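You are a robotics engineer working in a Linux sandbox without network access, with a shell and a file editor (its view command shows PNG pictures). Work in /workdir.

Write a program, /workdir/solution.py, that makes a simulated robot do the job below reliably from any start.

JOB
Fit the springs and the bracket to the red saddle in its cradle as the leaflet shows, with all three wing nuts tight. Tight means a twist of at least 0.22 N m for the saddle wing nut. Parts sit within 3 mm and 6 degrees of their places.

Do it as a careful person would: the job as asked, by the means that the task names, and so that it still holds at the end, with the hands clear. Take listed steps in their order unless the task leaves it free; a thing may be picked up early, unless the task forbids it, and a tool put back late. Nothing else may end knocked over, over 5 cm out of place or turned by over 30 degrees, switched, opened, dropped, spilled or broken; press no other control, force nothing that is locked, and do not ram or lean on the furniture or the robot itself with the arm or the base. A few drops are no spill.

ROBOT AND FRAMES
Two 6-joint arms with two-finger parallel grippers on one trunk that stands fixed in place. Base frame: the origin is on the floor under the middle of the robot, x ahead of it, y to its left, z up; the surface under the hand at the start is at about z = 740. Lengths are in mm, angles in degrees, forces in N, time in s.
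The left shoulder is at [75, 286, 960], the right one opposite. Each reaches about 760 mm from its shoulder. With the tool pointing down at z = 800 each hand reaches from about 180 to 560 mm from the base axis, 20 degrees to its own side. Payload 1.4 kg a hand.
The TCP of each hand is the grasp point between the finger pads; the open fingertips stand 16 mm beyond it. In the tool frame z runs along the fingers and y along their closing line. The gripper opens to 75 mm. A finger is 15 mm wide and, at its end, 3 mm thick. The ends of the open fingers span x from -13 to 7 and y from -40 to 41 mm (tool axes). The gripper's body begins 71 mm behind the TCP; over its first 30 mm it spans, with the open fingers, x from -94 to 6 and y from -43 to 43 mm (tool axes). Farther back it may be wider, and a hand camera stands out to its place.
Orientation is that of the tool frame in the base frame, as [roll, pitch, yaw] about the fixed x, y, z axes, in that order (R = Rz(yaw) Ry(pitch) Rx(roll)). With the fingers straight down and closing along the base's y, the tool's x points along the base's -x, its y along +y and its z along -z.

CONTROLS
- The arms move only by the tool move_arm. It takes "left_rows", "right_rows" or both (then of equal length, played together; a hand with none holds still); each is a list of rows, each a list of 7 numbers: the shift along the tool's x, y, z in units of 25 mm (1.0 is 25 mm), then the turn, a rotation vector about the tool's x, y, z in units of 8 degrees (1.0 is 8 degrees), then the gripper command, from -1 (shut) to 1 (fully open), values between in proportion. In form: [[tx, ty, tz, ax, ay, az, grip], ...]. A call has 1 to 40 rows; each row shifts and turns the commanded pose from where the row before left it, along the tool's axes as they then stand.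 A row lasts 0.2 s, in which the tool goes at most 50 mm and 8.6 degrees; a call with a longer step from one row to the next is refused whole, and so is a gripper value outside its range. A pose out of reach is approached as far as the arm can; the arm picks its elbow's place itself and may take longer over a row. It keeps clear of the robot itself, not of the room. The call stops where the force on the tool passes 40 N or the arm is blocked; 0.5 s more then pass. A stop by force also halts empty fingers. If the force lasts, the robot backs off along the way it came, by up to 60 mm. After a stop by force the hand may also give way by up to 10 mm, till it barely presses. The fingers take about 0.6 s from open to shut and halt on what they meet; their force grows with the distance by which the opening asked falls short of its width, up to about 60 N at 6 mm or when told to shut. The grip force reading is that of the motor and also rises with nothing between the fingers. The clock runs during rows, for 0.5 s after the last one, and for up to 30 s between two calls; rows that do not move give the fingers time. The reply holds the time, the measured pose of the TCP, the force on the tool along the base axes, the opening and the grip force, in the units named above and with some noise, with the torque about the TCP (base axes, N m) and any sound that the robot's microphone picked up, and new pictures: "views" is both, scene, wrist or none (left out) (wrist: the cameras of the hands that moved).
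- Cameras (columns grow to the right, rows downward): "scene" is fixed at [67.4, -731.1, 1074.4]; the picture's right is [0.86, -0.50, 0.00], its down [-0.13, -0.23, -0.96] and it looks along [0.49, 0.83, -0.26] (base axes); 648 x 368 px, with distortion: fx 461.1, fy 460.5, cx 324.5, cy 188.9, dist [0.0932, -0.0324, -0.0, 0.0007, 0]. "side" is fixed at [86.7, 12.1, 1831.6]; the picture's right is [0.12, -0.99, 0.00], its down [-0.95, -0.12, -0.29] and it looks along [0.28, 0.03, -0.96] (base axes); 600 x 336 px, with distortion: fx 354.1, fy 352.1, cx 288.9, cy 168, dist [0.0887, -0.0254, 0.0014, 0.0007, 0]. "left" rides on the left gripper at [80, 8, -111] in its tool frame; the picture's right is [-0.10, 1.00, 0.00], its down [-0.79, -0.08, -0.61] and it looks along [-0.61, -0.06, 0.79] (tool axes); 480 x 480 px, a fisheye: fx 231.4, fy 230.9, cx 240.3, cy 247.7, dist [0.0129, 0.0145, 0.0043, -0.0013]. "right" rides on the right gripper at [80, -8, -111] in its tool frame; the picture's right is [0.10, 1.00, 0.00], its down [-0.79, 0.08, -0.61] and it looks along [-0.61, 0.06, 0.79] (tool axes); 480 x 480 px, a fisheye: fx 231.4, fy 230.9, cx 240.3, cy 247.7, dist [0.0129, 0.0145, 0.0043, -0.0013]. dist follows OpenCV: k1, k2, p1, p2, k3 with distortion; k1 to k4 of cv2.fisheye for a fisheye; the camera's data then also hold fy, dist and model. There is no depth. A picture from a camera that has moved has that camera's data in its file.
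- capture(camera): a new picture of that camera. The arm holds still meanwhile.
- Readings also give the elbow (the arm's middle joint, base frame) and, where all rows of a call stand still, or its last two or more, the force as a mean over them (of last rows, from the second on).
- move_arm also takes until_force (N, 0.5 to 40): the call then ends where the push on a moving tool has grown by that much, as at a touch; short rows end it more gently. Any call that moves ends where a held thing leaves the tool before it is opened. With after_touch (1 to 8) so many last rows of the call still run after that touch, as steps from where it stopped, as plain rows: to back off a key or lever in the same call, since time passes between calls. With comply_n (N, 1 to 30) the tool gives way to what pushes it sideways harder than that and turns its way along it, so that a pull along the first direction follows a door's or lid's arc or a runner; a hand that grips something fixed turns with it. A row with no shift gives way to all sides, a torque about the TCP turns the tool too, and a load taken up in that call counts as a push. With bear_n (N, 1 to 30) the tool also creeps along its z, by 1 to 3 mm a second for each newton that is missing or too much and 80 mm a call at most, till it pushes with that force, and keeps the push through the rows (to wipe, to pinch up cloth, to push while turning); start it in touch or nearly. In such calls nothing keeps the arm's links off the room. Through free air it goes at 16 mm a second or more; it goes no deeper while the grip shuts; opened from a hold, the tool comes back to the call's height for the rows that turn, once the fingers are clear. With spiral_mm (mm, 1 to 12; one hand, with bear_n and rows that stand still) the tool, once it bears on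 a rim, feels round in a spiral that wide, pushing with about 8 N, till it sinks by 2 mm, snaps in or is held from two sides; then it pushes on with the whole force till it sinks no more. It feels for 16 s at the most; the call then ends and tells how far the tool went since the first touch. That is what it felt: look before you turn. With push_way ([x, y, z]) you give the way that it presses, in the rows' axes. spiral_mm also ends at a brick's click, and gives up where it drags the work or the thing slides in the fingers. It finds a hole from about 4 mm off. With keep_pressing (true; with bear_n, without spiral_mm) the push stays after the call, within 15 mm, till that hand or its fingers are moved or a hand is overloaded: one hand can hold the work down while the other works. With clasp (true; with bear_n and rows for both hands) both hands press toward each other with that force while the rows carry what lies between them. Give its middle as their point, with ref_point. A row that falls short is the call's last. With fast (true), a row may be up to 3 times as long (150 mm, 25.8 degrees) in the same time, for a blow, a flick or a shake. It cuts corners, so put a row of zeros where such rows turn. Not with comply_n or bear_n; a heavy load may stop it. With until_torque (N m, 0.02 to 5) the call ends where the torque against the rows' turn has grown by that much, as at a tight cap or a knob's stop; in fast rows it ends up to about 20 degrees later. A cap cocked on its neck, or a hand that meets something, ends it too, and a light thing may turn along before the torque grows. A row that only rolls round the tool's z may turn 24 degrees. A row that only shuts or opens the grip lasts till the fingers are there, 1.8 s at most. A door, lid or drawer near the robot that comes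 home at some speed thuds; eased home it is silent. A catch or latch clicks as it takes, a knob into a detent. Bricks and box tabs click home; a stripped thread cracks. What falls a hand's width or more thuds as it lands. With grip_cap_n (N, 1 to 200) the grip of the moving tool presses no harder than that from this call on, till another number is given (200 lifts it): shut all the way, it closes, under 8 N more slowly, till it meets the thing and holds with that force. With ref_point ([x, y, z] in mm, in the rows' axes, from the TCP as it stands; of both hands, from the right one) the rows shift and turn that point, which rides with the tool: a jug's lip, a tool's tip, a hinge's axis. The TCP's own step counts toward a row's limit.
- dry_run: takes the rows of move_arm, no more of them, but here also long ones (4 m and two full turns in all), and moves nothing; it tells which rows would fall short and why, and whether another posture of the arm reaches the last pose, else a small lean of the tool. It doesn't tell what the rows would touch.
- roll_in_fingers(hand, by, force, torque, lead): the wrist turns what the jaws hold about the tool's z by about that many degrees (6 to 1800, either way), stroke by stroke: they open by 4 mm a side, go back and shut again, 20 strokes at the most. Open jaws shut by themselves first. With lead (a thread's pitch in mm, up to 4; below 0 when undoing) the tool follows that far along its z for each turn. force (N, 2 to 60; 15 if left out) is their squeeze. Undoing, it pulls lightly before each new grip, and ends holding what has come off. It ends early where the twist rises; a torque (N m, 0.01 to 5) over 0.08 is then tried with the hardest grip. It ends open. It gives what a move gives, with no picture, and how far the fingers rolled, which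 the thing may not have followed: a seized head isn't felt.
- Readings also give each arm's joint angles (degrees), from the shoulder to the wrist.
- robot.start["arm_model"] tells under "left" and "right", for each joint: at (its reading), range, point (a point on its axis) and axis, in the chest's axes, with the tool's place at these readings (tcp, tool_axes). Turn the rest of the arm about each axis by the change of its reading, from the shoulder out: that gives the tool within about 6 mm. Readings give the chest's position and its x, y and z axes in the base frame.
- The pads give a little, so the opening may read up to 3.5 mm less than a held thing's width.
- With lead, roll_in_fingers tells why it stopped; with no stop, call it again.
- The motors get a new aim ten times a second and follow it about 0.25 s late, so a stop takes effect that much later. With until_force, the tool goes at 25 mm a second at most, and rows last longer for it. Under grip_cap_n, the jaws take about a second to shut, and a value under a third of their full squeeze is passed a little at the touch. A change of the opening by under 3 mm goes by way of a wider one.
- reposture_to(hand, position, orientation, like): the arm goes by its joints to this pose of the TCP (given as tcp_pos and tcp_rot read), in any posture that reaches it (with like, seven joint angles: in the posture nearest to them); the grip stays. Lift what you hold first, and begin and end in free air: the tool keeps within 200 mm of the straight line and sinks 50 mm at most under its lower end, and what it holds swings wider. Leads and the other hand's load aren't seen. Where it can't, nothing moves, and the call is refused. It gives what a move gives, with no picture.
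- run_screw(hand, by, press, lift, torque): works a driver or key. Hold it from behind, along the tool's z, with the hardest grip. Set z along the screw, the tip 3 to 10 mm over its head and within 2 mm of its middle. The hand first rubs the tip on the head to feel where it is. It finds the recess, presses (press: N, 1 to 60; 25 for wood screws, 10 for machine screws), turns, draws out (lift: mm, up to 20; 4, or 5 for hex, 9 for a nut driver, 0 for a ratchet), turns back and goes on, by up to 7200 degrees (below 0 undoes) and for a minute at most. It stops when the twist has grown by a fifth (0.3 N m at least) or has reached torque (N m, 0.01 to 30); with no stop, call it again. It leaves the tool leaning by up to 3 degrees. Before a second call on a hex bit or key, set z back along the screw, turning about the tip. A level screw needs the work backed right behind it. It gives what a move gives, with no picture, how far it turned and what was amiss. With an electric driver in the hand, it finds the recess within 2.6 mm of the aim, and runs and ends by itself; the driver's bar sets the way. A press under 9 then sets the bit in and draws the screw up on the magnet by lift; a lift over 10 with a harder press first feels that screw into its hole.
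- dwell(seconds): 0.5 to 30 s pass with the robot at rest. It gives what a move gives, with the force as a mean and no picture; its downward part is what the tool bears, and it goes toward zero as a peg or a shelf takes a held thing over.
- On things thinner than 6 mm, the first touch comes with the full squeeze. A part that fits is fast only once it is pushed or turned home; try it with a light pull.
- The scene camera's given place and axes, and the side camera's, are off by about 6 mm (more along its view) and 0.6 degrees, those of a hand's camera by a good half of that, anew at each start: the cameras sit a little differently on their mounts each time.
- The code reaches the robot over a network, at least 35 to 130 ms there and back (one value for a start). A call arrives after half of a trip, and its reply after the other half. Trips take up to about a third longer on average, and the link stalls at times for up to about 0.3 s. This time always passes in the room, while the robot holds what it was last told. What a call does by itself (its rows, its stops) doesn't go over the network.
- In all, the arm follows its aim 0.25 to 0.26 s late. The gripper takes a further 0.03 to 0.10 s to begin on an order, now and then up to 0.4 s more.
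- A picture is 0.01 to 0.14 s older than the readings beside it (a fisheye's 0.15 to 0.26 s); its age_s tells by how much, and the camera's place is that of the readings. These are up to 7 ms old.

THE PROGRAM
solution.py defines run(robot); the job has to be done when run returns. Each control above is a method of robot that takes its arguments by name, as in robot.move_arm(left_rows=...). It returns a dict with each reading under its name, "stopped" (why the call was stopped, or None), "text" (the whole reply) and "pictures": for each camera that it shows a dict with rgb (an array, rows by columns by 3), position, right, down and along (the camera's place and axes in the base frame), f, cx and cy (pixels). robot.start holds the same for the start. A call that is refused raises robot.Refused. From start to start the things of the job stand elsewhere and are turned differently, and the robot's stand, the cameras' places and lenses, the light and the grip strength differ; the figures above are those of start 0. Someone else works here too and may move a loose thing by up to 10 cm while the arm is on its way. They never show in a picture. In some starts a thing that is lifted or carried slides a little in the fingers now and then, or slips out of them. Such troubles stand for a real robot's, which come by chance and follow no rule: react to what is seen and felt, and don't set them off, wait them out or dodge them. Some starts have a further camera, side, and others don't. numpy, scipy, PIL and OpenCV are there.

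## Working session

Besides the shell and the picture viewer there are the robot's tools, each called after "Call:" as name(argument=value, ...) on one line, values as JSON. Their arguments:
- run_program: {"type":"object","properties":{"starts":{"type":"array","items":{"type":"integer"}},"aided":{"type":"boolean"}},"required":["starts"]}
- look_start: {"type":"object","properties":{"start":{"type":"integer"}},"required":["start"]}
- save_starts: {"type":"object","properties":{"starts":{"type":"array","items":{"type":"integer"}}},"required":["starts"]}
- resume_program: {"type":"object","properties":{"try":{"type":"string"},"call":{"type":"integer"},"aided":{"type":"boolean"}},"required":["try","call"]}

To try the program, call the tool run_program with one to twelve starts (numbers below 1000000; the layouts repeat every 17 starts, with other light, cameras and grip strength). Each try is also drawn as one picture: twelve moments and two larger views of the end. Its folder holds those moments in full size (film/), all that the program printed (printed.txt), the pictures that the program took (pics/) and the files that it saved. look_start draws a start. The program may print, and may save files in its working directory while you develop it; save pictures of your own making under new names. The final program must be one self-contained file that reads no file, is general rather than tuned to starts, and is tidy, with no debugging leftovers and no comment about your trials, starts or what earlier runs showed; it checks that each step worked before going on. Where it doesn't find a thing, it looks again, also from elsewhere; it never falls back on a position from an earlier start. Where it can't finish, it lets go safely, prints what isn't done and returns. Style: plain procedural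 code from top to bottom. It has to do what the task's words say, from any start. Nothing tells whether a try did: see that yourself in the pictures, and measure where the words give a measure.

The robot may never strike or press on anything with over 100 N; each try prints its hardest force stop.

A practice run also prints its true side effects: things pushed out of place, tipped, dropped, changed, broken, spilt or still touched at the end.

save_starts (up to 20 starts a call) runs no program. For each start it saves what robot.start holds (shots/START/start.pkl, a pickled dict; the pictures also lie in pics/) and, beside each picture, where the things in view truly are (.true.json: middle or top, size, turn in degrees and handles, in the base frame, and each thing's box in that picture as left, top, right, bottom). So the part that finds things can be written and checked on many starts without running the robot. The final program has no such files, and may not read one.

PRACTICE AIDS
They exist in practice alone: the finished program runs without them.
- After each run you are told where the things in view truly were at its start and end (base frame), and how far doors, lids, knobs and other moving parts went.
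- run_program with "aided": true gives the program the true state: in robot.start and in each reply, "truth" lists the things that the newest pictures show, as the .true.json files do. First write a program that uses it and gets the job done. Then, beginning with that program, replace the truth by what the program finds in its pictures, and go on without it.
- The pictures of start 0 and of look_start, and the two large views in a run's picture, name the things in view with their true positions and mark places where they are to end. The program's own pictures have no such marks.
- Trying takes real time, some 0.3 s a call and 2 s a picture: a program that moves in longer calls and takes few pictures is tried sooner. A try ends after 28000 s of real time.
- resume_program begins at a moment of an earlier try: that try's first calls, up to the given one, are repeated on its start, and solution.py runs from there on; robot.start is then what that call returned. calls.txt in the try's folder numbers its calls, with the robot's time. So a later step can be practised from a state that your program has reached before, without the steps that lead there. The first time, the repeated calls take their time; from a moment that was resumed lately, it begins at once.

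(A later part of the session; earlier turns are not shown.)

```bash
cd /workdir; cat src/60_plan.py src/70_survey.py src/80_handle.py; for f in mk.sh rec.py aid.py e2.py stored.py t_find.py; do echo "#### $f"; cat dev/$f; done
```

```text
# ---------------------------------------------------------------- planning grips and placings
# The band of each part that the fingers hold: (radius, z from, z to).

BANDS = {"pad": (16, 0, 7), "spring": (14, 18, 40), "spacer": (13, 21, 43), "cup": (15.5, 7, 10),
         "bracket": (11.2, 46, 74), "washer": (11, 0, 2), "nut": (8, 1, 11)}
TILTS = np.arange(-45, 86, 2.5)
HOVER = 30.0


def contacts(part, direction):
    """The points of the part that a finger meets which closes on it from that direction."""
    radius, low, high = BANDS[part["kind"]]
    inward = direction @ part["pose"][1]
    points = radius * unit(inward * [1, 1, 0]) + np.outer(np.linspace(low, high, 5), UP)
    if part["kind"] == "nut":
        wing = np.insert(polyline(WING, 2)[0], 1, 0, axis=1)
        points = np.vstack([points, wing, wing * [-1, 1, 1]])
    return apply(part["pose"], points[points @ inward > (points @ inward).max() - 0.8])


def depth_in_fingers(poses, points):
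    """For a stack of tool poses: how far inside the finger's face the best of the points lies."""
    x, _, z = np.moveaxis((points - poses[0][:, None]) @ poses[1], 2, 0)
    _, front, back, _ = FINGER_SECTIONS[0]
    return np.minimum(np.minimum(TIP - z, front - x), 0.77 * (x - back) + 0.64 * (TIP - z)).max(1)


def ease(hand, poses, rise):
    """A score of how easily the arm takes these poses and rises from them; below 0 it cannot."""
    room = np.minimum(joint_room(hand, poses), joint_room(hand, shifted(poses, rise * UP)))
    return np.minimum(room - 1, 0.5 + 0.1 * np.minimum(room, 25))


def grips(part, hand, squeeze=14.0):
    """The ways to take the part with the fingers closing level, best first."""
    found = []
    for yaw in np.arange(0, 360, 5.0) + np.degrees(np.arctan2(part["pose"][1][1, 0], part["pose"][1][0, 0])):
        closing = pointing(yaw, 0)[:, 1]
        sides = contacts(part, closing), contacts(part, -closing)
        span = sides[0].mean(0) - sides[1].mean(0)
        skew, opening = angle(span, closing), span @ closing + squeeze
        if skew > 24:
            continue
        axes = np.array([pointing(yaw, tilt) for tilt in TILTS])
        tips = np.c_[5.6 * np.clip(TILTS / 40, -1.15, 1), 0 * TILTS, 0 * TILTS + TIP]
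        poses = sides[1].mean(0) + span / 2 - 9 * UP - (axes @ tips[..., None])[..., 0], axes
        ends, rest = clearance(poses, opening)
        lift = np.maximum(np.where(ends < 3, -ends, 0), 5 - rest)
        poses = shifted(poses, np.outer(lift, UP))
        depth = np.minimum(*(depth_in_fingers(poses, side) for side in sides))
        easy = ease(hand, poses, HOVER)
        score = np.minimum(depth, 6) + easy + 0.1 * np.minimum(rest + lift, 20) - 0.04 * np.abs(TILTS) - 0.2 * skew
        found += [{"hand": hand, "tool": (poses[0][i], axes[i]), "tilt": TILTS[i], "opening": opening,
                   "width": span @ closing, "touch": ends[i] + lift[i] < 0.1, "score": score[i]}
                  for i in np.flatnonzero((depth > 1.2) & (easy > 0))]
    return sorted(found, key=lambda grip: -grip["score"])


def placings(hand, grip, target, opening, rise, yaws=np.arange(0, 360, 5.0)):
    """(score, the part's pose) of each way to bring a held part to the target, turned about the vertical."""
    targets = [(target[0], rot(yaw * UP) @ target[1]) for yaw in yaws]
    poses = stack([compose(pose, invert(grip)) for pose in targets])
    easy = ease(hand, poses, rise)
    if easy.max() <= 0:
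        return []
    ends, rest = clearance(poses, opening)
    score = easy + 0.1 * np.minimum(rest, 20)
    return sorted([(score[i], targets[i]) for i in np.flatnonzero((easy > 0) & (ends > -3) & (rest > 3))],
                  key=lambda way: -way[0])


def stud_pose(stud, z=STUD_TOP):
    return apply(bench["saddle"], [*STUDS[stud], z]), bench["saddle"][1]


# ---------------------------------------------------------------- looking round
# Postures of the left arm that look down from high up; the right arm mirrors them.
HIGH_VIEWS = np.array([[-50.0, 20, 85, 60, 0, 0], [-55, 27, 80, 62, -20, 60], [-15, 25, 78, 55, 20, -60],
                       [-10, 10, 95, 60, 0, 0]])
# Closer views, as (x and y in the saddle's frame, distance, tilt, lean to the side, roll).
CLOSE_VIEWS = {"right": [(-90, -450, 190, 0, 0, 0), (40, -470, 200, 10, 15, -50), (200, -400, 190, 20, 0, 0),
                         (220, -290, 190, 20, -10, 35), (60, -300, 170, 10, 0, 0), (0, -330, 190, 0, 20, 70),
                         (-110, -300, 170, 0, -15, -60), (-120, -160, 180, 10, 0, 0), (30, -190, 190, 20, -10, -30),
                         (0, -60, 220, 25, 10, 30)],
               "left": [(0, 330, 230, 0, 0, 0), (20, 300, 230, 15, -15, -60), (0, 80, 200, 0, 15, 60),
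                        (40, 60, 190, 20, 0, 0), (-120, 40, 190, 0, -10, -40), (0, -60, 200, 5, -20, -60),
                        (-120, -130, 180, 0, 0, 0), (10, -150, 190, 20, 10, 40), (-70, -280, 190, 15, 0, 0),
                        (50, -280, 200, 25, -10, -25)]}


def view_posture(hand, target, distance, tilt, side=0, roll=0):
    """The posture nearest to the wished view of the target, or None."""
    heading = np.degrees(np.arctan2(*(target - BASE[hand])[1::-1]))
    sight = rot([0, -15, 0]) @ UP
    costs, poses = [], []
    for more in range(-10, 51, 5):
        for share in (1, 0.5, 0):
            axes = rot(heading * UP) @ rot([side * share, 0, 0]) @ pointing(0, tilt + more, roll * share)
            for farther in range(0, 200, 15):
                costs.append(abs(more) / 10 + farther / 30 + 3 * (1 - share))
                poses.append((target - axes @ (MOUNT[hand][0] + sight * (distance + farther)), axes))
    poses = stack(poses)
    free = (joint_room(hand, poses) > 5) & (np.minimum(*clearance(poses, FULL_OPENING)) > 22)
    best = np.where(free, costs, np.inf).argmin()
    return posture(hand, (poses[0][best], poses[1][best])) if free.any() else None


def look_at(robot, hand, target, *view):
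    """A list with the picture of the target from this view, empty if the arm can't take it."""
    goal = view_posture(hand, target, *view)
    if goal is None or not travel(robot, hand, goal, FULL_OPENING):
        return []
    return [take_picture(robot, hand)]


def studs_outline(eye):
    outline = []
    for top in np.insert(STUDS, 2, STUD_TOP, axis=1):
        outline += [(points + top, *rest) for points, *rest in part_outline("stud", eye - top)]
    return outline


def place_bench(pictures):
    rough = find_saddle(pictures)
    if rough:
        pose, _ = fit_pose(saddle_outline, rough, pictures, [20, 20, 5, 1e-3, 1e-3, 5], [8, 4, 2, 1.5])
        bench["saddle"] = pose[0] * [1, 1, 0], pose[1]
        bench["frame"] = pose[0] * [1, 1, 0], np.eye(3)
    return rough


def survey(robot):
    """Look at the bench from many sides, calibrate the arms and find the saddle. Returns the pictures."""
    take_readings(robot.start)
    for arm in arms.values():
        arm["aim"] = arm["q"]
    pictures = []
    for hand, other, mirror in (("left", "right", 1), ("right", "left", [-1, 1, 1, 1, -1, -1])):
        play(robot, other, paced(other, [arms[other]["aim"], PARKED[other]]))
        for goal in HIGH_VIEWS * mirror:
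            play(robot, hand, paced(hand, [arms[hand]["aim"], goal]))
            pictures.append(take_picture(robot, hand))
    map_bench()
    if not (calibrate(pictures, match_features(pictures), (10, 5, 2, 1)) and place_bench(pictures)):
        return None
    map_obstacles()
    y = np.arange(MAP_LOW[1], MAP_HIGH[1])
    bench["near"] = bench["wide"] = np.maximum(bench["wide"], np.where((y < -430) | (y > 170), 815, 793))
    for hand, views in CLOSE_VIEWS.items():
        for x, y, *view in views:
            pictures += look_at(robot, hand, apply(bench["frame"], [x, y, TABLE_TOP]), *view)
    matches = match_features(pictures)
    calibrate(pictures, matches, (10, 5, 2, 1))
    place_bench(pictures)
    if not (calibrate(pictures, matches, (3, 1.5, 0.7, 0.4, 0.4), height_at) and place_bench(pictures)):
        return None
    near = [p for p in pictures if np.linalg.norm(p["camera"][0] - bench["frame"][0] - STUD_TOP * UP) < 330]
    bench["saddle"], _ = fit_pose(studs_outline, bench["saddle"], near, [3, 3, 1e-3, 1e-3, 1e-3, 1], [4, 3, 2, 1.5])
    map_obstacles()
    return pictures


# ---------------------------------------------------------------- taking a part

def hidden_by(picture, points):
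    """The picture without the region that these points span."""
    mask = picture["open"].copy()
    cv2.fillConvexPoly(mask, cv2.convexHull(np.int32(project(picture, points))), 0)
    return dict(picture, open=cv2.erode(mask, np.ones((3, 3))))


def see_held(hand, picture):
    """Measure how the part sits in the fingers. Returns the share of its outline that shows."""
    held = arms[hand]["held"]
    pose = compose(picture["tool"], held["grip"])
    closing = picture["tool"][1][:, 1]
    axes = np.c_[unit(np.cross(closing, UP)), closing, UP]
    pose, support = fit_pose(partial(part_outline, held["kind"]), pose, [picture], [3, 1, 0.2, 1, 2, 2],
                             [6, 4, 2, 1.5], axes=axes)
    held["grip"] = compose(invert(picture["tool"]), pose)
    return support


def held_pose(hand):
    return compose(tool_pose(hand), arms[hand]["held"]["grip"])


def bring(robot, hand, pose, speed=50.0, **options):
    return glide(robot, hand, compose(pose, invert(arms[hand]["held"]["grip"])), speed, **options)


def take(robot, part, grip):
    hand, tool = grip["hand"], grip["tool"]
    if not travel(robot, hand, posture(hand, shifted(tool, (HOVER + 8) * UP)), grip["opening"]):
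        return False
    for height in (14, 0):
        picture = take_picture(robot, hand)
        pose, support = fit_pose(partial(part_outline, part["kind"]), part["pose"], [picture],
                                 [3, 3, 1e-3, 1e-3, 1e-3, 1e-3], [6, 4, 2, 1.5])
        log('take', part['kind'], pose[0] - part['pose'][0], support)
        tool, part["pose"] = shifted(tool, pose[0] - part["pose"][0]), pose
        glide(robot, hand, shifted(tool, height * UP), 30, press=2.0 * (grip["touch"] and not height))
        log('  at', height, local(tool, tool_pose(hand)[0] - height * UP), tool_pose(hand)[0][2] - tool[0][2], arms[hand]['force'])
    width = set_fingers(robot, hand, 0)
    log('  shut', width, grip['width'], local(tool, tool_pose(hand)[0]), arms[hand]['force'])
    hold = compose(invert(tool_pose(hand)), part["pose"])
    arms[hand]["held"] = {"kind": part["kind"], "grip": (hold[0] * [1, 0, 1], hold[1])}
    glide(robot, hand, shifted(tool, HOVER * UP))
    support = see_held(hand, take_picture(robot, hand))
    log('  held', arms[hand]['width'], support, arms[hand]['held']['grip'][0], hold[0], rotvec(arms[hand]['held']['grip'][1] @ hold[1].T))
    return arms[hand]["width"] > grip["width"] - 5


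def see_stud(hand, picture, stud):
    held = arms[hand]["held"]
    if held:
        picture = hidden_by(picture, apply(compose(picture["tool"], held["grip"]), skin(held["kind"], 3)))
    return fit_pose(partial(part_outline, "stud"), stud_pose(stud), [picture], [3, 3, 1e-3, 1e-3, 1e-3, 1e-3], [6, 4, 2, 1.5])


#### mk.sh
#!/bin/bash
cd /workdir; cat src/*.py dev/rec.py "$@" > solution.py; python -m py_compile solution.py
#### rec.py
# dev recorder: wraps the robot, logs every call to log.pkl (append mode) and log.txt
import pickle, time, traceback, types
np.set_printoptions(suppress=True, precision=2, linewidth=250)
REC = {'n': 0, 'clock': 0, 'truth': [], 't0': time.time(), 'pics': 0}
def log(*a):
    with open('log.txt', 'a') as f: print('[%d %.0f]' % (REC['n'], REC['clock']), *[('%.2f' % x if isinstance(x, (float, np.floating)) else x) for x in a], file=f)
def dump(**e):
    with open('log.pkl', 'ab') as f: pickle.dump(dict(e, n=REC['n']), f)
def note_truth(T):
    for t in T or []:
        REC['truth'] = [k for k in REC['truth'] if not (k['name'] == t['name'] and np.abs(np.array(k['centre']) - t['centre']).max() < 8)] + [t]
_take_picture, _play = take_picture, play
def take_picture(robot, hand):
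    p = _take_picture(robot, hand); REC['pics'] += 1; p['n'] = REC['n']
    dump(kind='pic', hand=hand, shot=REC['shot'], q=p['q'], slack=p['slack'], width=p['width'], truth=REC['now'], error=arms[hand]['error'].copy())
    return p
def play(robot, hand, path, opening=None, **o):
    r = _play(robot, hand, path, opening, **o)
    dump(kind='move', hand=hand, **{k: arms[hand][k] for k in ('q', 'aim', 'width', 'force', 'torque')})
    return r
def recorded(robot):
    def wrap(name):
        def f(**k):
            r = getattr(robot, name)(**k); REC['n'] += 1; REC['last'] = r
            REC['clock'] = r.get('clock', REC['clock'])
            if name == 'capture':
                REC['shot'] = r['pictures'][k['camera']]; REC['now'] = r.get('truth'); note_truth(r.get('truth'))
            elif r.get('stopped'): log('STOPPED', r['stopped'])
            if name != 'capture':
                for l in r['text'].split('\n'):
                    if 'sound' in l or 'thud' in l or 'click' in l or 'crack' in l or 'short' in l: log('TEXT', l)
            return r
        return f
    note_truth(robot.start.get('truth'))
    return types.SimpleNamespace(start=robot.start, Refused=robot.Refused, **{n: wrap(n) for n in ('move_arm', 'capture', 'dwell', 'roll_in_fingers', 'reposture_to', 'dry_run')})
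def run(robot):
    try: main(recorded(robot))
    except Exception: log(traceback.format_exc()); print(traceback.format_exc()[-600:])
    log('END real %.0f s, pics %d' % (time.time() - REC['t0'], REC['pics']))
#### aid.py
KIND={'rubber pad':'pad','coil spring':'spring','nose spacer':'spacer','spring cup':'cup','saddle bracket':'bracket','saddle washer':'washer','saddle wing nut':'nut','pedal block':'block'}
def truth_parts(T,P=None):
    out=[]
    for t in T:
        if t['name'] in KIND:
            k=KIND[t['name']];R=rot([0,0,t['yaw']+(90 if k=='bracket' else 0)])@rot([t['tilt'],0,0]);c=np.array(t['centre'],float)
            pose=(c-R@[0,-22.5*(k=='bracket'),height_of(k)/2],R)
            if t['tilt']<3:
                z=height_at(pose[0]);pose[0][2]=z if abs(z-pose[0][2])<2 else t['foot_top_z'][0]
                if P:
                    Q=sorted(P,key=lambda p:np.linalg.norm(p['camera'][0]-c))[:7]
                    pose,_=fit_pose(partial(part_outline,k),pose,Q,[3,3,.001,.001,.001,5],[4,2,1.5])
            out.append(dict(kind=k,pose=pose,tilt=t['tilt'],truth=t))
    return out
#### e2.py
rng=np.random.default_rng(int(time.time()*1e6)%2**31)
def direct(kind,studs):
    best=None
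    for part in parts:
        if part['kind']!=kind or part['tilt']>3: continue
        map_obstacles(part)
        for hand in HANDS:
            seen=set()
            for g in grips(part,hand):
                if g['tilt'] in seen or abs(g['tilt'])>35 or (kind=='nut' and g['width']>20): continue
                seen.add(g['tilt']);hold=compose(invert(g['tool']),part['pose'])
                for st in studs:
                    W=placings(hand,hold,stud_pose(st,800),g['opening'],45)
                    sc=g['score']+W[0][0]-.1*abs(g['tilt']) if W else 0
                    if W and (best is None or sc>best[0]): best=(sc,part,g,st,W[0][1])
    return best
def state(tag,hand,top,**k):
    p=held_pose(hand);a=arms[hand]
    log(tag,p[0]-top[0],'tilt',rotvec(p[1]@top[1].T),'F',a['force'],'Tz',a['torque'][2],'lag',a['aim']-a['q'],'w',a['width'],*k.values())
    dump(kind='state',tag=tag,rel=p[0]-top[0],force=a['force'],torque=a['torque'],q=a['q'],aim=a['aim'],hand=hand,part=a['held']['kind'],**k)
    return p[0]-top[0]
def resync(robot,hand):
    a=arms[hand];q=a['q'].copy();p,R=forward(hand,q)
    r=robot.reposture_to(hand=hand,position=[float(v) for v in p],orientation=[float(v) for v in Rotation.from_matrix(R).as_euler('xyz',degrees=True)])
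    take_readings(r);a['aim']=q;log('resync',q-a['q'],r['text'][:200].replace('\n','|'))
def main(robot):
    P=survey(robot);log('cal',bench['frame'][0],bench['saddle'][0],rotvec(bench['saddle'][1]))
    dump(kind='cal',error={h:arms[h]['error'] for h in HANDS},frame=bench['frame'],saddle=bench['saddle'])
    T=[]
    for t in REC['truth'][::-1]:
        if sum(k['name']==t['name'] for k in T)<4: T.append(t)
    parts[:]=truth_parts(T,P);map_obstacles()
    for kind in ('pad','washer','nut'):
        b=direct(kind,[0,1,2])
        if not b: log('no plan',kind);continue
        _,part,g,st,target=b;hand=g['hand'];map_obstacles();log('PLAN',kind,hand,st,g['tilt'],g['touch'],part['pose'][0],part['truth']['centre'])
        ok=take(robot,part,g)
        parts[:]=[p for p in parts if p is not part];map_obstacles()
        if not ok: arms[hand]['held']=None;set_fingers(robot,hand,50);continue
        top=(stud_pose(st)[0],target[1])
        travel(robot,hand,posture(hand,compose(shifted(top,28*UP),invert(arms[hand]['held']['grip']))))
        for z in (22,18):
            bring(robot,hand,shifted(top,z*UP),25);pic=take_picture(robot,hand);g0=arms[hand]['held']['grip'][0];s1=see_held(hand,pic);S,s2=see_stud(hand,pic,st)
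            log('stud',S[0]-stud_pose(st)[0],s2,'held',arms[hand]['held']['grip'][0]-g0,s1);top=(S[0],top[1])
            dump(kind='fit',held=dict(arms[hand]['held']),stud=S)
        def rnd(r):
            a=rng.uniform(0,6.28);return r*np.array([np.cos(a),np.sin(a),0])
        def peck(o,press=2.):
            bring(robot,hand,shifted(top,o+3*UP),20);state('hover',hand,top,o=o)
            bring(robot,hand,shifted(top,o-4*UP),15,press=press);return state('peck',hand,top,o=o)
        def up():
            bring(robot,hand,shifted(top,10*UP),30);return state('up',hand,top)
        for r in (0,0,0,1,1,1.5,1.5,2,2,3)[:10 if kind!='nut' else 7]:
            peck(rnd(r));up()
        if kind!='nut':
            for k in range(5):
                o=rnd(3);d=peck(o)
                for amp in (2,4,6,9):
                    if d[2]<-2.5: break
                    t=np.arange(1,25)/24;a=2*np.pi*2*t;rr=amp*(.6+.4*t)
                    follow(robot,hand,[compose(shifted(top,o+[x,y,-4]),invert(arms[hand]['held']['grip'])) for x,y in zip(rr*np.cos(a),rr*np.sin(a))],press=[0,1,0,1,3][k])
                    d=state('wiggle',hand,top,amp=amp)
                up()
            for k in range(2):
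                o=rnd(3);d=peck(o,0)
                play(robot,hand,[arms[hand]['aim']]*2,bear_n=4,spiral_mm=[5,10][k],push_way=[float(v) for v in -UP@tool_pose(hand)[1]]);arms[hand]['aim']=arms[hand]['q']
                log(REC['last']['text'][:330].replace('\n','|'));state('spiral',hand,top);up();up();resync(robot,hand)
            for k in range(8):
                d=peck(rnd(min(k,2)*.7))
                if d[2]<-2.5: break
                up()
            bring(robot,hand,shifted(top,-35*UP),30);state('down',hand,top)
        else:
            d=peck(rnd(0),4);hold=invert(arms[hand]['held']['grip'])
            def span(sg):
                n=0
                while n<100 and joint_room(hand,compose((top[0],rot(sg*(n+5)*UP)@top[1]),hold))>2: n+=5
                return n
            a,b=span(1),span(-1);log('span',a,b)
            def turn(a,b,press):
                follow(robot,hand,[compose((top[0]-3*UP,rot(t*UP)@top[1]),hold) for t in np.linspace(a,b,int(abs(a-b)/4)+2)],press=press);state('turn',hand,top,to=b)
            turn(0,a,3)
            for x,y in zip(np.linspace(a,-b,5),np.linspace(a,-b,5)[1:]): turn(x,y,3)
            take_picture(robot,hand);top=(top[0],rot(-b*UP)@top[1])
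            bring(robot,hand,shifted(top,3*UP),15);state('pull',hand,top)
            bring(robot,hand,shifted(top,-2*UP),15);state('back',hand,top)
        set_fingers(robot,hand,arms[hand]['width']+10);arms[hand]['held']=None;take_picture(robot,hand)
        t=tool_pose(hand);glide(robot,hand,shifted(t,(870-t[0][2])*UP));take_picture(robot,hand)
        log('end',[(t['name'],t['centre'],t['tilt'],t['foot_top_z']) for t in REC['now'] if np.linalg.norm((t['centre']-top[0])[:2])<40])
#### stored.py
# dev only: skip the survey by loading the calibration of an earlier try of the same start
def stored_survey(robot):
    import glob
    take_readings(robot.start)
    for a in arms.values(): a['aim']=a['q']
    f=robot.start['pictures']['left']['f']
    for c in STORED:
        if abs(c['f']-f)<1e-6 and abs(c['cx']-robot.start['pictures']['left']['cx'])<1e-6:
            for h in HANDS: arms[h]['error']=np.array(c['error'][h])
            bench.update(frame=tuple(map(np.array,c['frame'])),saddle=tuple(map(np.array,c['saddle'])),heights=fixed_heights());map_obstacles()
            log('stored',c['run'],len(glob.glob('/workdir/runs/*')));return c
#### t_find.py
import sys;sys.path.insert(0,'dev')
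from lib import *
exec(open('dev/aid.py').read())
LAY=pickle.load(open('tmp/layouts.pkl','rb'))
V='-v' in sys.argv
A=[a for a in sys.argv[1:] if a[0]!='-']
for d in (ALL[int(A[0])::2] if A[0] in '01' else A):
    P=good_pics(d);T=LAY[int(d.split('start')[1])%17];t0=time.time();DBG.clear();parts.clear()
    b=find_bracket(P);parts.append(b)
    F=[b]+find_parts(P,['pad','spring','spacer','cup','washer','nut','block'])
    pickle.dump(F,open(f'tmp/parts_{d}.pkl','wb'))
    out=['== %s %.1f s'%(d,time.time()-t0)];used=set();errs=[]
    sh=lambda g:'%s%s t%.0f g%.0f s%.2f'%(g['kind'],middle(g).round().astype(int).tolist(),tilt_of(g),g.get('gain',0),g['support'])
    for g in F:
        i=min(range(len(T)),key=lambda i:np.linalg.norm(T[i]['centre']-middle(g)));t=T[i];c=apply(g['pose'],[0,-22.5*(g['kind']=='bracket'),height_of(g['kind'])/2]);e=np.linalg.norm(t['centre']-c)
        tl=tilt_of(g);tl=min(tl,180-tl) if g['kind'] in('spring','spacer','washer') else tl
        ok=KIND[t['name']]==g['kind'] and e<6 and abs(tl-t['tilt'])<7
        if e<15: used.add(i)
        if e<15 and g['kind'] in('spring','spacer'): out[0]+=' %s:%.3f'%(t['name'][-6:-3],g['rough'])
        if ok: errs.append(g['support'])
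        if V or not ok:
            pl=[p for p,k in DBG if k is g]
            out.append('  '+sh(g)+(' TRUE %s %s %d'%(KIND[t['name']],t['centre'],t['tilt']) if e<25 else ' FALSE')+' | '+'; '.join('%s t%.0f g%.0f s%.2f'%(k['kind'],tilt_of(k),k['gain'],k['support']) for p,k in DBG if pl and p is pl[0] and isinstance(k,dict) and k is not g and e<25))
    out+=['  MISSED %s %s'%(t['name'],t['centre']) for i,t in enumerate(T) if i not in used]
    out[0]+=' min support %.2f'%min(errs)
    print('\n'.join(out),flush=True)
```

```bash
cd /workdir; for f in lib.py e1.py e4.py fake.py show.py patches.py mont.py; do echo "#### $f"; cat dev/$f; done; ls runs | head -100; ls start0/pics
```

```text
#### lib.py
import pickle,glob,time,sys,json,os
for _f in sorted(glob.glob('/workdir/src/*.py')): exec(compile(open(_f).read(),_f,'exec'))
np.set_printoptions(suppress=True, precision=2, linewidth=200)
def rd(r,h): return np.array(r[h+'_tcp_pos'],float),Rotation.from_euler('xyz',r[h+'_tcp_rot'],degrees=True).as_matrix()
def old_pics(s,cal=True,run='004'):
    L=pickle.load(open(f'/workdir/runs/{run}_start{s}/log.pkl','rb'));P=[];T={}
    for h in HANDS: arms[h]['error']=pickle.load(open(f'/workdir/tmp/cal{s}.pkl','rb'))[h] if cal else USUAL_ERROR.copy()
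    for e in L:
        h=e['hand'];q=inverse(h,rd(e['read'],h));P.append(make_picture(h,e['pic'],q,np.tanh((inverse(h,e['cmd'])-q)/.1),e['read'][h+'_gripper_width']))
        for t in e['truth']:
            if not any(k[0]==t['name'] and np.abs(np.array(k[1])-t['centre']).max()<4 for k in T): T[(t['name'],tuple(t['centre']))]=t
    return P,list(T.values())
def grid_img(ims,cols):
    ims=list(ims)
    while len(ims)%cols: ims.append(ims[0]*0)
    return np.vstack([np.hstack(ims[i:i+cols]) for i in range(0,len(ims),cols)])
def zoom(p,X,size,n=600):
    e=p['camera'][0];d=unit(np.array(X,float)-e);r=unit(np.cross(d,UP));dn=np.cross(d,r)
    u=np.linspace(-size/2,size/2,n);g=X+u[None,:,None]*r+u[:,None,None]*dn
    return np.ascontiguousarray(sample(p['rgb'],project(p,g),cv2.INTER_LANCZOS4)[...,::-1])
def ortho(P,low,high,z,step=1.0,power=4):
    g=level_grid(low,high,z,step);acc=0;ws=1e-30
    for p in P:
        px=project(p,g);d=g-p['camera'][0];r=np.linalg.norm(d,axis=-1)
        w=sample(cv2.erode(p['open'],np.ones((9,9))),px,cv2.INTER_NEAREST)*((-d[...,2]/r)/(r/200))**power
        acc=acc+sample(p['rgb'],px,cv2.INTER_CUBIC)*w[...,None];ws=ws+w
    return np.ascontiguousarray(np.uint8(acc/ws[...,None])[...,::-1])
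def layout(s):
    T=[]
    for f in sorted(glob.glob(f'/workdir/shots/{s%17}/pics/*.true.json')):
        for t in json.load(open(f))['things']:
            if not any(k['name']==t['name'] and np.abs(np.array(k['centre'])-t['centre']).max()<4 for k in T): T.append(t)
    return T
def load(d):
    L=[]
    with open(f'/workdir/runs/{d}/log.pkl','rb') as f:
        while True:
            try: L.append(pickle.load(f))
            except Exception: return L
def pics_of(L,lo=0,hi=10**9):
    c=[e for e in L if e['kind']=='cal'];P=[]
    if c: bench['frame']=c[0]['frame'];bench['saddle']=c[0].get('saddle',c[0]['frame'])
    if 'heights' not in bench: map_bench()
    for e in L:
        if e['kind']=='pic' and lo<=e['n']<=hi:
            arms[e['hand']]['error']=c[0]['error'][e['hand']] if c and e['n']<=c[0]['n'] else e['error']
            p=make_picture(e['hand'],e['shot'],e['q'],e['slack'] if 'slack' in e else np.tanh(e['lag']/.1),e['width']);p['truth']=e['truth'];p['n']=e['n'];P.append(p)
    return P
def good_pics(d):
    f=f'/workdir/tmp/good_{d}.pkl'
    if d[:3]=='004': P=old_pics(int(d[9:]),False)[0][::1]
    else:
        L=load(d);c=[e for e in L if e['kind']=='cal'];P=pics_of(L,0,c[0]['n'] if c else 59)
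    if 'heights' not in bench: map_bench()
    if not os.path.exists(f):
        if d[:3]=='004': keep=set(np.random.default_rng(0).permutation(len(P))[:32]);Q=[p for i,p in enumerate(P) if i in keep]
        else: Q=P
        for h in HANDS: arms[h]['error']=USUAL_ERROR.copy()
        for p in Q: locate_picture(p)
        calibrate(Q,match_features(Q),(10,5,2,1));m=match_features(Q);place_bench(calibrate(Q,m,(5,2,1)));G=calibrate(Q,m,(3,1.5,.7,.4,.4),height_at);place_bench(G)
        near=[p for p in G if np.linalg.norm(p["camera"][0]-bench["frame"][0]-STUD_TOP*UP)<330]
        bench["saddle"],_=fit_pose(studs_outline,bench["saddle"],near,[3,3,1e-3,1e-3,1e-3,1],[4,3,2,1.5])
        pickle.dump(dict(good=[i for i,p in enumerate(P) if any(p is g for g in G)],error={h:arms[h]['error'] for h in HANDS},frame=bench['frame'],saddle=bench['saddle']),open(f,'wb'))
    c=pickle.load(open(f,'rb'));bench.update(frame=c['frame'],saddle=c['saddle'])
    for h in HANDS: arms[h]['error']=c['error'][h]
    P=[P[i] for i in c['good']]
    for p in P: locate_picture(p)
    return P
ALL=['006_start17','006_start18','006_start24','006_start27','004_start22','004_start29']+[f'007_start{s}' for s in (35,36,37,38,40,42,43,45,47,48,49,50)]
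#### e1.py
def survey0(robot):
    take_readings(robot.start)
    for h in HANDS: arms[h].update(aim=arms[h]['q'],opening=75.)
    P=[]
    play(robot,'right',[PARKED['right']])
    for h in HANDS:
        sg=np.array([1,1,1,1,1,1] if h=='left' else [-1,1,1,1,-1,-1])
        for q in HIGH:
            play(robot,h,[sg*np.array(q,float)]*3);P.append(take_picture(robot,h))
        if h=='left': play(robot,h,[PARKED[h]])
    M=match_features(P);ok=calibrate(P,M,(10,5,2,1))
    bench['heights']=fixed_heights();S=find_saddle(P);bench['frame'],sup=fit_pose(saddle_outline,S,P,[20,20,5,.001,.001,5],[8,4,2]);map_obstacles()
    log('rough',ok,len(M[0]),bench['frame'][0],rotvec(bench['frame'][1]),sup)
    bench['wide']=np.maximum(bench['wide'],808)
    for h,views in VIEWS.items():
        for x,y,height,lean,side,roll in views:
            q=view_posture(h,apply(bench['frame'],[x,y,TABLE_TOP]),height,lean,side,roll)
            if q is None: log('no view',h,x,y);continue
            travel(robot,h,q);P.append(take_picture(robot,h))
    t=time.time();M=match_features(P);calibrate(P,M,(10,5,2,1));S=find_saddle(P);S,sup=fit_pose(saddle_outline,S,P,[20,20,5,.001,.001,5],[8,4,2]);bench['frame']=S
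    ok=calibrate(P,M,(3,1.5,.7,.4,.4),height_at)
    S,sup=fit_pose(saddle_outline,S,P,[20,20,5,.001,.001,5],[8,4,2,1.5]);bench['frame']=(S[0]*[1,1,0],np.eye(3))
    log('cal',ok,time.time()-t,len(M[0]),S[0],rotvec(S[1]),sup)
    for h in HANDS: log(arms[h]['error'])
    dump(kind='cal',error={h:arms[h]['error'] for h in HANDS},frame=bench['frame'])
    bench['truth']=REC['truth'];map_obstacles()
    return P
HIGH=[[-50,20,85,60,0,0],[-55,27,80,62,-20,60],[-15,25,78,55,20,-60],[-10,10,95,60,0,0]]
VIEWS={'right':[(-90,-450,190,0,0,0),(40,-470,200,10,15,-50),(200,-400,190,20,0,0),(220,-290,190,20,-10,35),(60,-300,170,10,0,0),(0,-330,190,0,20,70),(-110,-300,170,0,-15,-60),(-120,-160,180,10,0,0),(30,-190,190,20,-10,-30),(0,-60,220,25,10,30)],
       'left':[(0,330,230,0,0,0),(20,300,230,15,-15,-60),(0,80,200,0,15,60),(40,60,190,20,0,0),(-120,40,190,0,-10,-40),(0,-60,200,5,-20,-75),(-120,-130,180,0,0,0),(10,-150,190,20,10,40),(-70,-280,190,15,0,0),(50,-280,200,25,-10,-25)]}
def view_posture(hand,target,distance,tilt,side=0,roll=0):
    heading=np.degrees(np.arctan2(*(target-BASE[hand])[1::-1]))
    sight=rot([0,-15,0])@UP
    C=[(abs(dt)/10+dd/30+(1-k)*3,rot([0,0,heading])@rot([side*k,0,0])@pointing(0,tilt+dt,roll*k),distance+dd) for dt in range(-10,51,5) for dd in range(0,200,15) for k in (1,.5,0)]
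    cost=np.array([c[0] for c in C]);poses=stack([(target-R@(MOUNT[hand][0]+sight*d),R) for _,R,d in C])
    ok=(joint_room(hand,poses)>2)&(np.minimum(*clearance(poses,75))>bench.get('room',25))
    if not ok.any(): return None
    i=np.where(ok,cost,1e9).argmin()
    return posture(hand,(poses[0][i],poses[1][i]))
def main(robot):
    survey0(robot);bench['room']=8
    for xy in STUDS:
        for tilt,d in ((10,150),(40,130)):
            q=view_posture('left',apply(bench['frame'],[*xy,800]),d,tilt)
            if q is not None: travel(robot,'left',q);take_picture(robot,'left')
    T=list(REC['truth'])
    for name in ('saddle bracket','saddle wing nut','rubber pad','spring cup','coil spring','nose spacer','saddle washer'):
        h='left' if 'bracket' in name else 'right'
        ts=sorted([t for t in T if t['name']==name],key=lambda t:abs(np.linalg.norm((t['centre']-BASE[h])[:2])-400)-3*t['tilt'])
        for t in ts[:2 if 'nut' in name else 1]:
            for tilt,roll in ((-10,0),(42,0),(30,70)):
                q=view_posture(h,np.array(t['centre']),100,tilt,0,roll)
                if q is not None: travel(robot,h,q);take_picture(robot,h);log('closeup',name,t['centre'],t['tilt'])
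    h='left';q=posture(h,(apply(bench['frame'],[0,0,870]),pointing(-15,15)));travel(robot,h,q);log('sweep')
    for a in list(np.arange(0,2.01,.2))+list(np.arange(1.8,-2.01,-.2))+list(np.arange(-1.9,.5,.1)):
        play(robot,h,[q+a*np.array([.7,1,-1,1,.7,.7])])
#### e4.py
def main(robot):
    take_readings(robot.start);h='right';a=arms[h]
    p,R=forward(h,a['q']);a['aim']=a['q']
    take_readings(robot.reposture_to(hand=h,position=[float(v) for v in p],orientation=[float(v) for v in Rotation.from_matrix(R).as_euler('xyz',degrees=True)]))
    A,B,C=np.array([[10.,50,48,52,1,-3],[20,66,25,55,11,28],[24,52,48,65,2,-2]])
    g=lambda x:np.float32(cv2.cvtColor(x['rgb'],cv2.COLOR_RGB2GRAY))[20:200,100:380]
    def go(tag,path):
        t=REC['clock'];play(robot,h,path);t=REC['clock']-t;q=a['q'].copy();p1=take_picture(robot,h);take_readings(robot.dwell(seconds=1));p2=take_picture(robot,h)
        log(tag,'rows',len(path),'extra',t-.2*len(path),'px',np.array(cv2.phaseCorrelate(g(p1),g(p2))[0]),'lag',a['aim']-q,'then',a['q']-q)
    for lift in (0,50):
        for n in (0,2,4):
            for tag,G in (('B',B),('C',C)):
                go('%s lift%d still%d'%(tag,lift,n),paced(h,[a['aim'],raised(h,a['aim'],lift),raised(h,G,lift),G])[:-2]+[G]*n)
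#### fake.py
# crude offline stand-in to catch plain bugs: replays one picture, arm follows its aim exactly
import types
def fake_robot(run='006_start24'):
    L=load(run);shots={e['hand']:e['shot'] for e in L if e['kind']=='pic'}
    st={h:[forward(h,PARKED[h]),75.] for h in HANDS}
    def reply():
        r={'stopped':None,'text':'','clock':0}
        for h in HANDS:
            r.update({h+'_tcp_pos':st[h][0][0],h+'_tcp_rot':Rotation.from_matrix(st[h][0][1]).as_euler('xyz',degrees=True),h+'_gripper_width':max(st[h][1],31),h+'_wrist_force':[0,0,0],h+'_wrist_torque':[0,0,0],h+'_grip_force':0})
        return r
    def move_arm(**k):
        for h in HANDS:
            for row in k.get(h+'_rows',[]):
                row=np.array(row);assert np.isfinite(row).all();st[h]=[compose(st[h][0],(row[:3]*25,rot(row[3:6]*8))),(row[6]+1)*37.5]
        return reply()
    def capture(camera): return {'pictures':{camera:shots[camera]},'truth':[]}
    return types.SimpleNamespace(start=reply(),Refused=KeyError,move_arm=move_arm,capture=capture,dwell=lambda **k:reply(),reposture_to=lambda **k:reply(),dry_run=lambda **k:reply(),roll_in_fingers=lambda **k:reply())
def fake_survey(robot,run='006_start24'):
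    L=load(run);P=pics_of(L,0,59);take_readings(robot.start)
    for a in arms.values(): a['aim']=a['q']
    for p in P: note_truth(p['truth'])
    bench['saddle']=bench['frame'];map_obstacles();return P
#### show.py
import sys,re
for l in open(f'/workdir/runs/{sys.argv[1]}/log.txt'):
    if len(sys.argv)>2 and not re.search(sys.argv[2],l): continue
    l=re.sub(r'-?\d+\.\d+',lambda m:('%.1f'%float(m[0])) if abs(float(m[0]))>=1 else m[0].replace('0.','.',1),l)
    print(re.sub(r'\[ ','[',re.sub(r' +',' ',l.rstrip()))[:int(sys.argv[3]) if len(sys.argv)>3 else 250])
#### patches.py
import sys;sys.path.insert(0,'dev')
from lib import *
rows=[]
for a in sys.argv[1:]:
    d,c=a.split(':');c=np.array(eval(c),float);P=good_pics(d);F=pickle.load(open(f'tmp/parts_{d}.pkl','rb'));g=min(F,key=lambda g:np.linalg.norm(middle(g)-c))
    V=best_views(P,c);ims=[];ev=[]
    for p in V:
        im=zoom(p,c,64,150);e=zoom(dict(p,rgb=np.uint8(evidence(p)[...,:3]+128)),c,64,150);ey=p['camera'][0];dd=unit(c-ey);r=unit(np.cross(dd,UP));dn=np.cross(dd,r)
        X=apply(g['pose'],part_outline(g['kind'],local(g['pose'],ey))[0][0])-ey;X=X/(X@dd)[:,None]*np.linalg.norm(c-ey)
        for u,v in zip(X@r,X@dn): cv2.circle(im,(int(75+u*150/64),int(75+v*150/64)),0,(0,255,0),-1)
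        ims.append(im);ev.append(e)
    ims+=[ims[0]*0]*(6-len(V));ev+=[ims[0]*0]*(6-len(V));rows.append(np.hstack(ims+ev))
cv2.imwrite('tmp/a.png',np.vstack(rows))
#### mont.py
import sys,cv2,numpy as np
# usage: mont.py out cols scale [crop=x0,y0,x1,y1] [rot] files...
out,cols,sc=sys.argv[1],int(sys.argv[2]),float(sys.argv[3]); fs=sys.argv[4:]
crop=None;rot=False
if fs[0].startswith('crop='): crop=[int(x) for x in fs[0][5:].split(',')]; fs=fs[1:]
if fs[0]=='rot': rot=True; fs=fs[1:]
ims=[]
for f in fs:
    im=cv2.imread(f)
    if crop: im=im[crop[1]:crop[3],crop[0]:crop[2]]
    if rot: im=im[::-1,::-1]
    im=cv2.resize(im,None,fx=sc,fy=sc,interpolation=cv2.INTER_CUBIC)
    if ims and im.shape!=ims[0].shape: im=cv2.resize(im,ims[0].shape[1::-1])
    cv2.putText(im,f.split('/')[-1][:-4],(4,14),0,0.5,(0,255,255),1); ims.append(im)
while len(ims)%cols: ims.append(ims[0]*0)
cv2.imwrite(out,np.vstack([np.hstack(ims[i:i+cols]) for i in range(0,len(ims),cols)]))
002_start0
003_start0
003_start1
003_start2
004_start17
004_start18
004_start19
004_start20
004_start22
004_start24
004_start25
004_start26
004_start27
004_start29
005_start0
006_start17
006_start18
006_start24
006_start27
007_start35
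007_start36
007_start37
007_start38
007_start40
007_start42
007_start43
007_start45
007_start47
007_start48
007_start49
007_start50
008_start38
008_start43
009_start45
010_start45
000_left.json
000_left.png
000_right.json
000_right.png
000_scene.json
000_scene.png
000_side.json
000_side.png
```

View /workdir/start0/pics/000_scene.png

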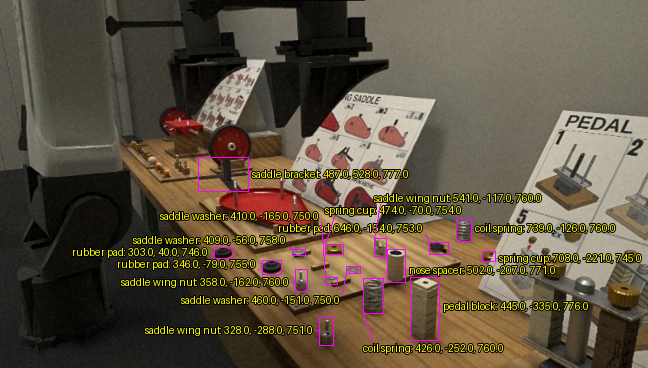

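```bash
cd /workdir; python dev/truths.py | cut -c1-900 | head -60; cat dev/truths.py; cat runs/007_start38/log.txt | head -12 | cut -c1-300
```

```text
0 16 saddle [465. 189.] studs [465 350 467] 545 | pad(181,-343,753 r603 t28) spring(274,-315,760 r700 t0) cup(243,-410,745 r652 t0) bracket(22,339,777 r484 t0 y-7) 
1 16 saddle [515. 139.] studs [522 409 536] 553 | pad(-158,-287,751 r333 t19) spring(236,-324,760 r700 t0) spacer(-12,-203,759 r501 t69) bracket(-71,327,777 r418 t0 y-5) nut(-155,-237,755 r361 t42) nut(243,-276,751 r716 t0) 
2 16 saddle [515.  89.] studs [534 424 564] 526 | cup(50,-414,746 r505 t6) spacer(222,-359,762 r677 t0) bracket(63,325,777 r530 t0 y-84) nut(-148,-423,747 r308 t120) 
3 16 saddle [465. 189.] studs [465 350 467] 545 | washer(-40,-249,756 r436 t41) pad(180,-333,753 r605 t32) washer(-38,-358,754 r389 t24) spring(-177,-430,754 r235 t90) cup(222,-246,745 r672 t0) bracket(-1,306,777 r448 t0 y85) nut(-87,-188,749 r436 t85) 
4 16 saddle [465. 189.] studs [465 350 467] 545 | pad(226,-314,746 r654 t0) spring(268,-383,760 r681 t0) bracket(-34,282,777 r408 t0 y267) nut(-108,-198,753 r415 t15) 
5 16 saddle [465. 189.] studs [465 350 467] 545 | spring(70,-186,762 r560 t57) bracket(-52,297,777 r399 t0 y55) nut(232,-347,751 r652 t0) 
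6 16 saddle [465. 189.] studs [465 350 467] 545 | pad(247,-323,746 r672 t0) washer(-67,-309,756 r382 t33) bracket(-42,308,777 r413 t0 y101) nut(252,-253,751 r698 t0) nut(32,-192,752 r528 t7) 
7 16 saddle [415. 239.] studs [413 297 400] 546 | spring(220,-301,754 r622 t90) spacer(267,-261,762 r681 t0) bracket(-15,314,777 r423 t0 y108) 
8 16 saddle [465. 189.] studs [465 350 467] 545 | pad(273,-271,746 r712 t0) spring(232,-414,760 r641 t0) bracket(131,314,777 r573 t0 y92) nut(-170,-416,747 r246 t120) 
9 16 saddle [465. 139.] studs [473 360 494] 513 | cup(71,-204,749 r530 t43) bracket(6,307,777 r436 t0 y158) nut(252,-284,751 r675 t0) 
10 16 saddle [365. 239.] studs [363 247 356] 515 | pad(-150,-273,753 r307 t29) washer(-73,-367,754 r288 t24) spring(263,-255,760 r635 t0) bracket(35,359,777 r452 t0 y-85) 
11 16 saddle [465. 189.] studs [465 350 467] 545 | pad(257,-365,746 r673 t0) spring(90,-186,762 r577 t57) cup(240,-293,745 r674 t0) spring(17,-433,754 r425 t90) bracket(19,365,777 r494 t0 y91) 
12 16 saddle [515.  39.] studs [550 444 595] 503 | pad(274,-291,746 r730 t0) spring(267,-362,760 r722 t0) bracket(-54,308,777 r403 t0 y-27) 
13 16 saddle [515. 139.] studs [522 409 536] 553 | pad(202,-269,746 r678 t0) spring(241,-405,760 r696 t0) bracket(-41,316,777 r442 t0 y10) 
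14 16 saddle [415. 239.] studs [413 297 400] 546 | washer(-69,-241,755 r413 t29) pad(241,-268,746 r654 t0) bracket(1,327,777 r444 t0 y267) nut(-1,-191,753 r434 t17) 
15 16 saddle [465. 189.] studs [465 350 467] 545 | pad(274,-423,746 r682 t0) cup(245,-283,745 r681 t0) bracket(51,326,777 r504 t0 y263) 
16 16 saddle [465. 139.] studs [473 360 494] 513 | spring(285,-254,760 r714 t0) bracket(-77,320,777 r364 t0 y191) 
[-177. -524.] [285.  98.]
import sys;sys.path.insert(0,'dev')
from lib import *
exec(open('dev/aid.py').read())
out={}
src={}
for d in sorted(os.listdir('runs')):
    if d[:3] not in('004','006','007'): continue
    s=int(d.split('start')[1]);l=s%17
    if d[:3]=='004': E=[e['truth'] for e in pickle.load(open(f'runs/{d}/log.pkl','rb'))]
    else: E=[e['truth'] for e in load(d) if e['kind']=='pic' and e['n']<=59]
    src.setdefault(l,[]).append(E)
COUNT=dict(pad=3,spring=2,spacer=1,cup=2,bracket=1,washer=3,nut=3,block=1)
for l in range(17):
    T=[]
    for E in [[layout(l)]]+src[l][::-1]:
        for tt in E:
            for t in tt or []:
                if t['name'] in KIND and sum(k['name']==t['name'] for k in T)<COUNT[KIND[t['name']]] and not any(k['name']==t['name'] and np.abs(np.array(k['centre'])-t['centre']).max()<8 for k in T): T.append(t)
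    out[l]=T
    b=[t for t in T if t['name']=='pedal block'][0]['centre'];c=np.array([b[0]+20,b[1]+524])
    st=[np.linalg.norm(c+s-BASE['left'][:2]) for s in STUDS]
    print(l,len(T),'saddle',c,'studs',np.int32(st),int(np.linalg.norm(c+STUDS[2]-BASE['right'][:2])),end=' | ')
    for t in T:
        r=min(np.linalg.norm(np.array(t['centre'][:2])-BASE[h][:2]) for h in HANDS)
        if r>630 or t['tilt']>3 or 'bracket' in t['name']: print('%s(%d,%d,%d r%d t%d%s)'%(KIND[t['name']],*(np.array(t['centre'][:2])-c),t['centre'][2],r,t['tilt'],' y%d'%(t['yaw']+90) if 'brac' in t['name'] else ''),end=' ')
    print()
pickle.dump(out,open('tmp/layouts.pkl','wb'))
A=np.array([np.array(t['centre'][:2])-np.array([k for k in T if k['name']=='pedal block'][0]['centre'][:2])-[20,524] for T in out.values() for t in T if 'bracket' not in t['name']]);print(A.min(0),A.max(0))
[59 134] cal [463.98 190.03   0.  ] [464.91 190.64  -0.  ] [-0.    0.   -0.26]
[59 134] PLAN pad left 1 0.00 True [302.5   21.73 740.  ] [305.0, 22.0, 746.0]
[61 158] take pad [ 1.77  0.11 -0.  ] 0.85
[62 161]   at 14 [ 0.13 -0.05 -0.  ] 14.00 [0.  0.  1.1]
[63 161] take pad [0.36 0.17 0.  ] 0.69
[64 164]   at 0 [ 1.14 -1.19 -3.49] 3.49 [-0.5  1.9  5.3]
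[65 166]   shut 29.50 32.00 [ 0.36 -2.7  -3.25] [-0.2  0.6  6. ]
[67 168]   held 29.50 0.81 [ 0.06  0.03 19.25] [-0.28  2.79 19.24] [ 0.03  0.68 -0.  ]
[70 178] stud [ 1.64 -1.09  0.  ] 0.66 held [ 0.18 -0.17  0.03] 0.91
[72 180] stud [ 1.05 -1.26 -0.  ] 0.69 held [-0.05  0.02  0.02] 0.95
[73 184] hover [-0.43 -1.42  2.49] tilt [ 0.12  0.01 -0.26] F [-0.3 -0.9  0.5] Tz -0.01 lag [ 0.39  0.41  0.31 -0.24  0.38  0.29] w 29.50 [0. 0. 0.]
[74 186] peck [-1.01 -1.72 -1.57] tilt [ 0.11  0.23 -0.29] F [ 0.1 -0.1  5.2] Tz -0.01 lag [ 0.42  1.07  1.02 -1.43  0.57  0.08] w 29.50 [0. 0. 0.]
```

```bash
cd /workdir; ls runs/007_start38/pics | tail -45 | tr '\n' ' '; python dev/mont.py tmp/a.png 4 0.8 $(ls runs/007_start38/pics/*.png | tail -22 | head -12)
```

```text
076_left.png 079_left.json 079_left.png 081_left.json 081_left.png 086_left.json 086_left.png 090_left.json 090_left.png 092_left.json 092_left.png 199_left.json 199_left.png 201_left.json 201_left.png 203_left.json 203_left.png 206_left.json 206_left.png 210_left.json 210_left.png 214_left.json 214_left.png 216_left.json 216_left.png 324_left.json 324_left.png 326_left.json 326_left.png 330_right.json 330_right.png 332_right.json 332_right.png 336_right.json 336_right.png 339_right.json 339_right.png 341_right.json 341_right.png 371_right.json 371_right.png 375_right.json 375_right.png 378_right.json 378_right.png 
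```

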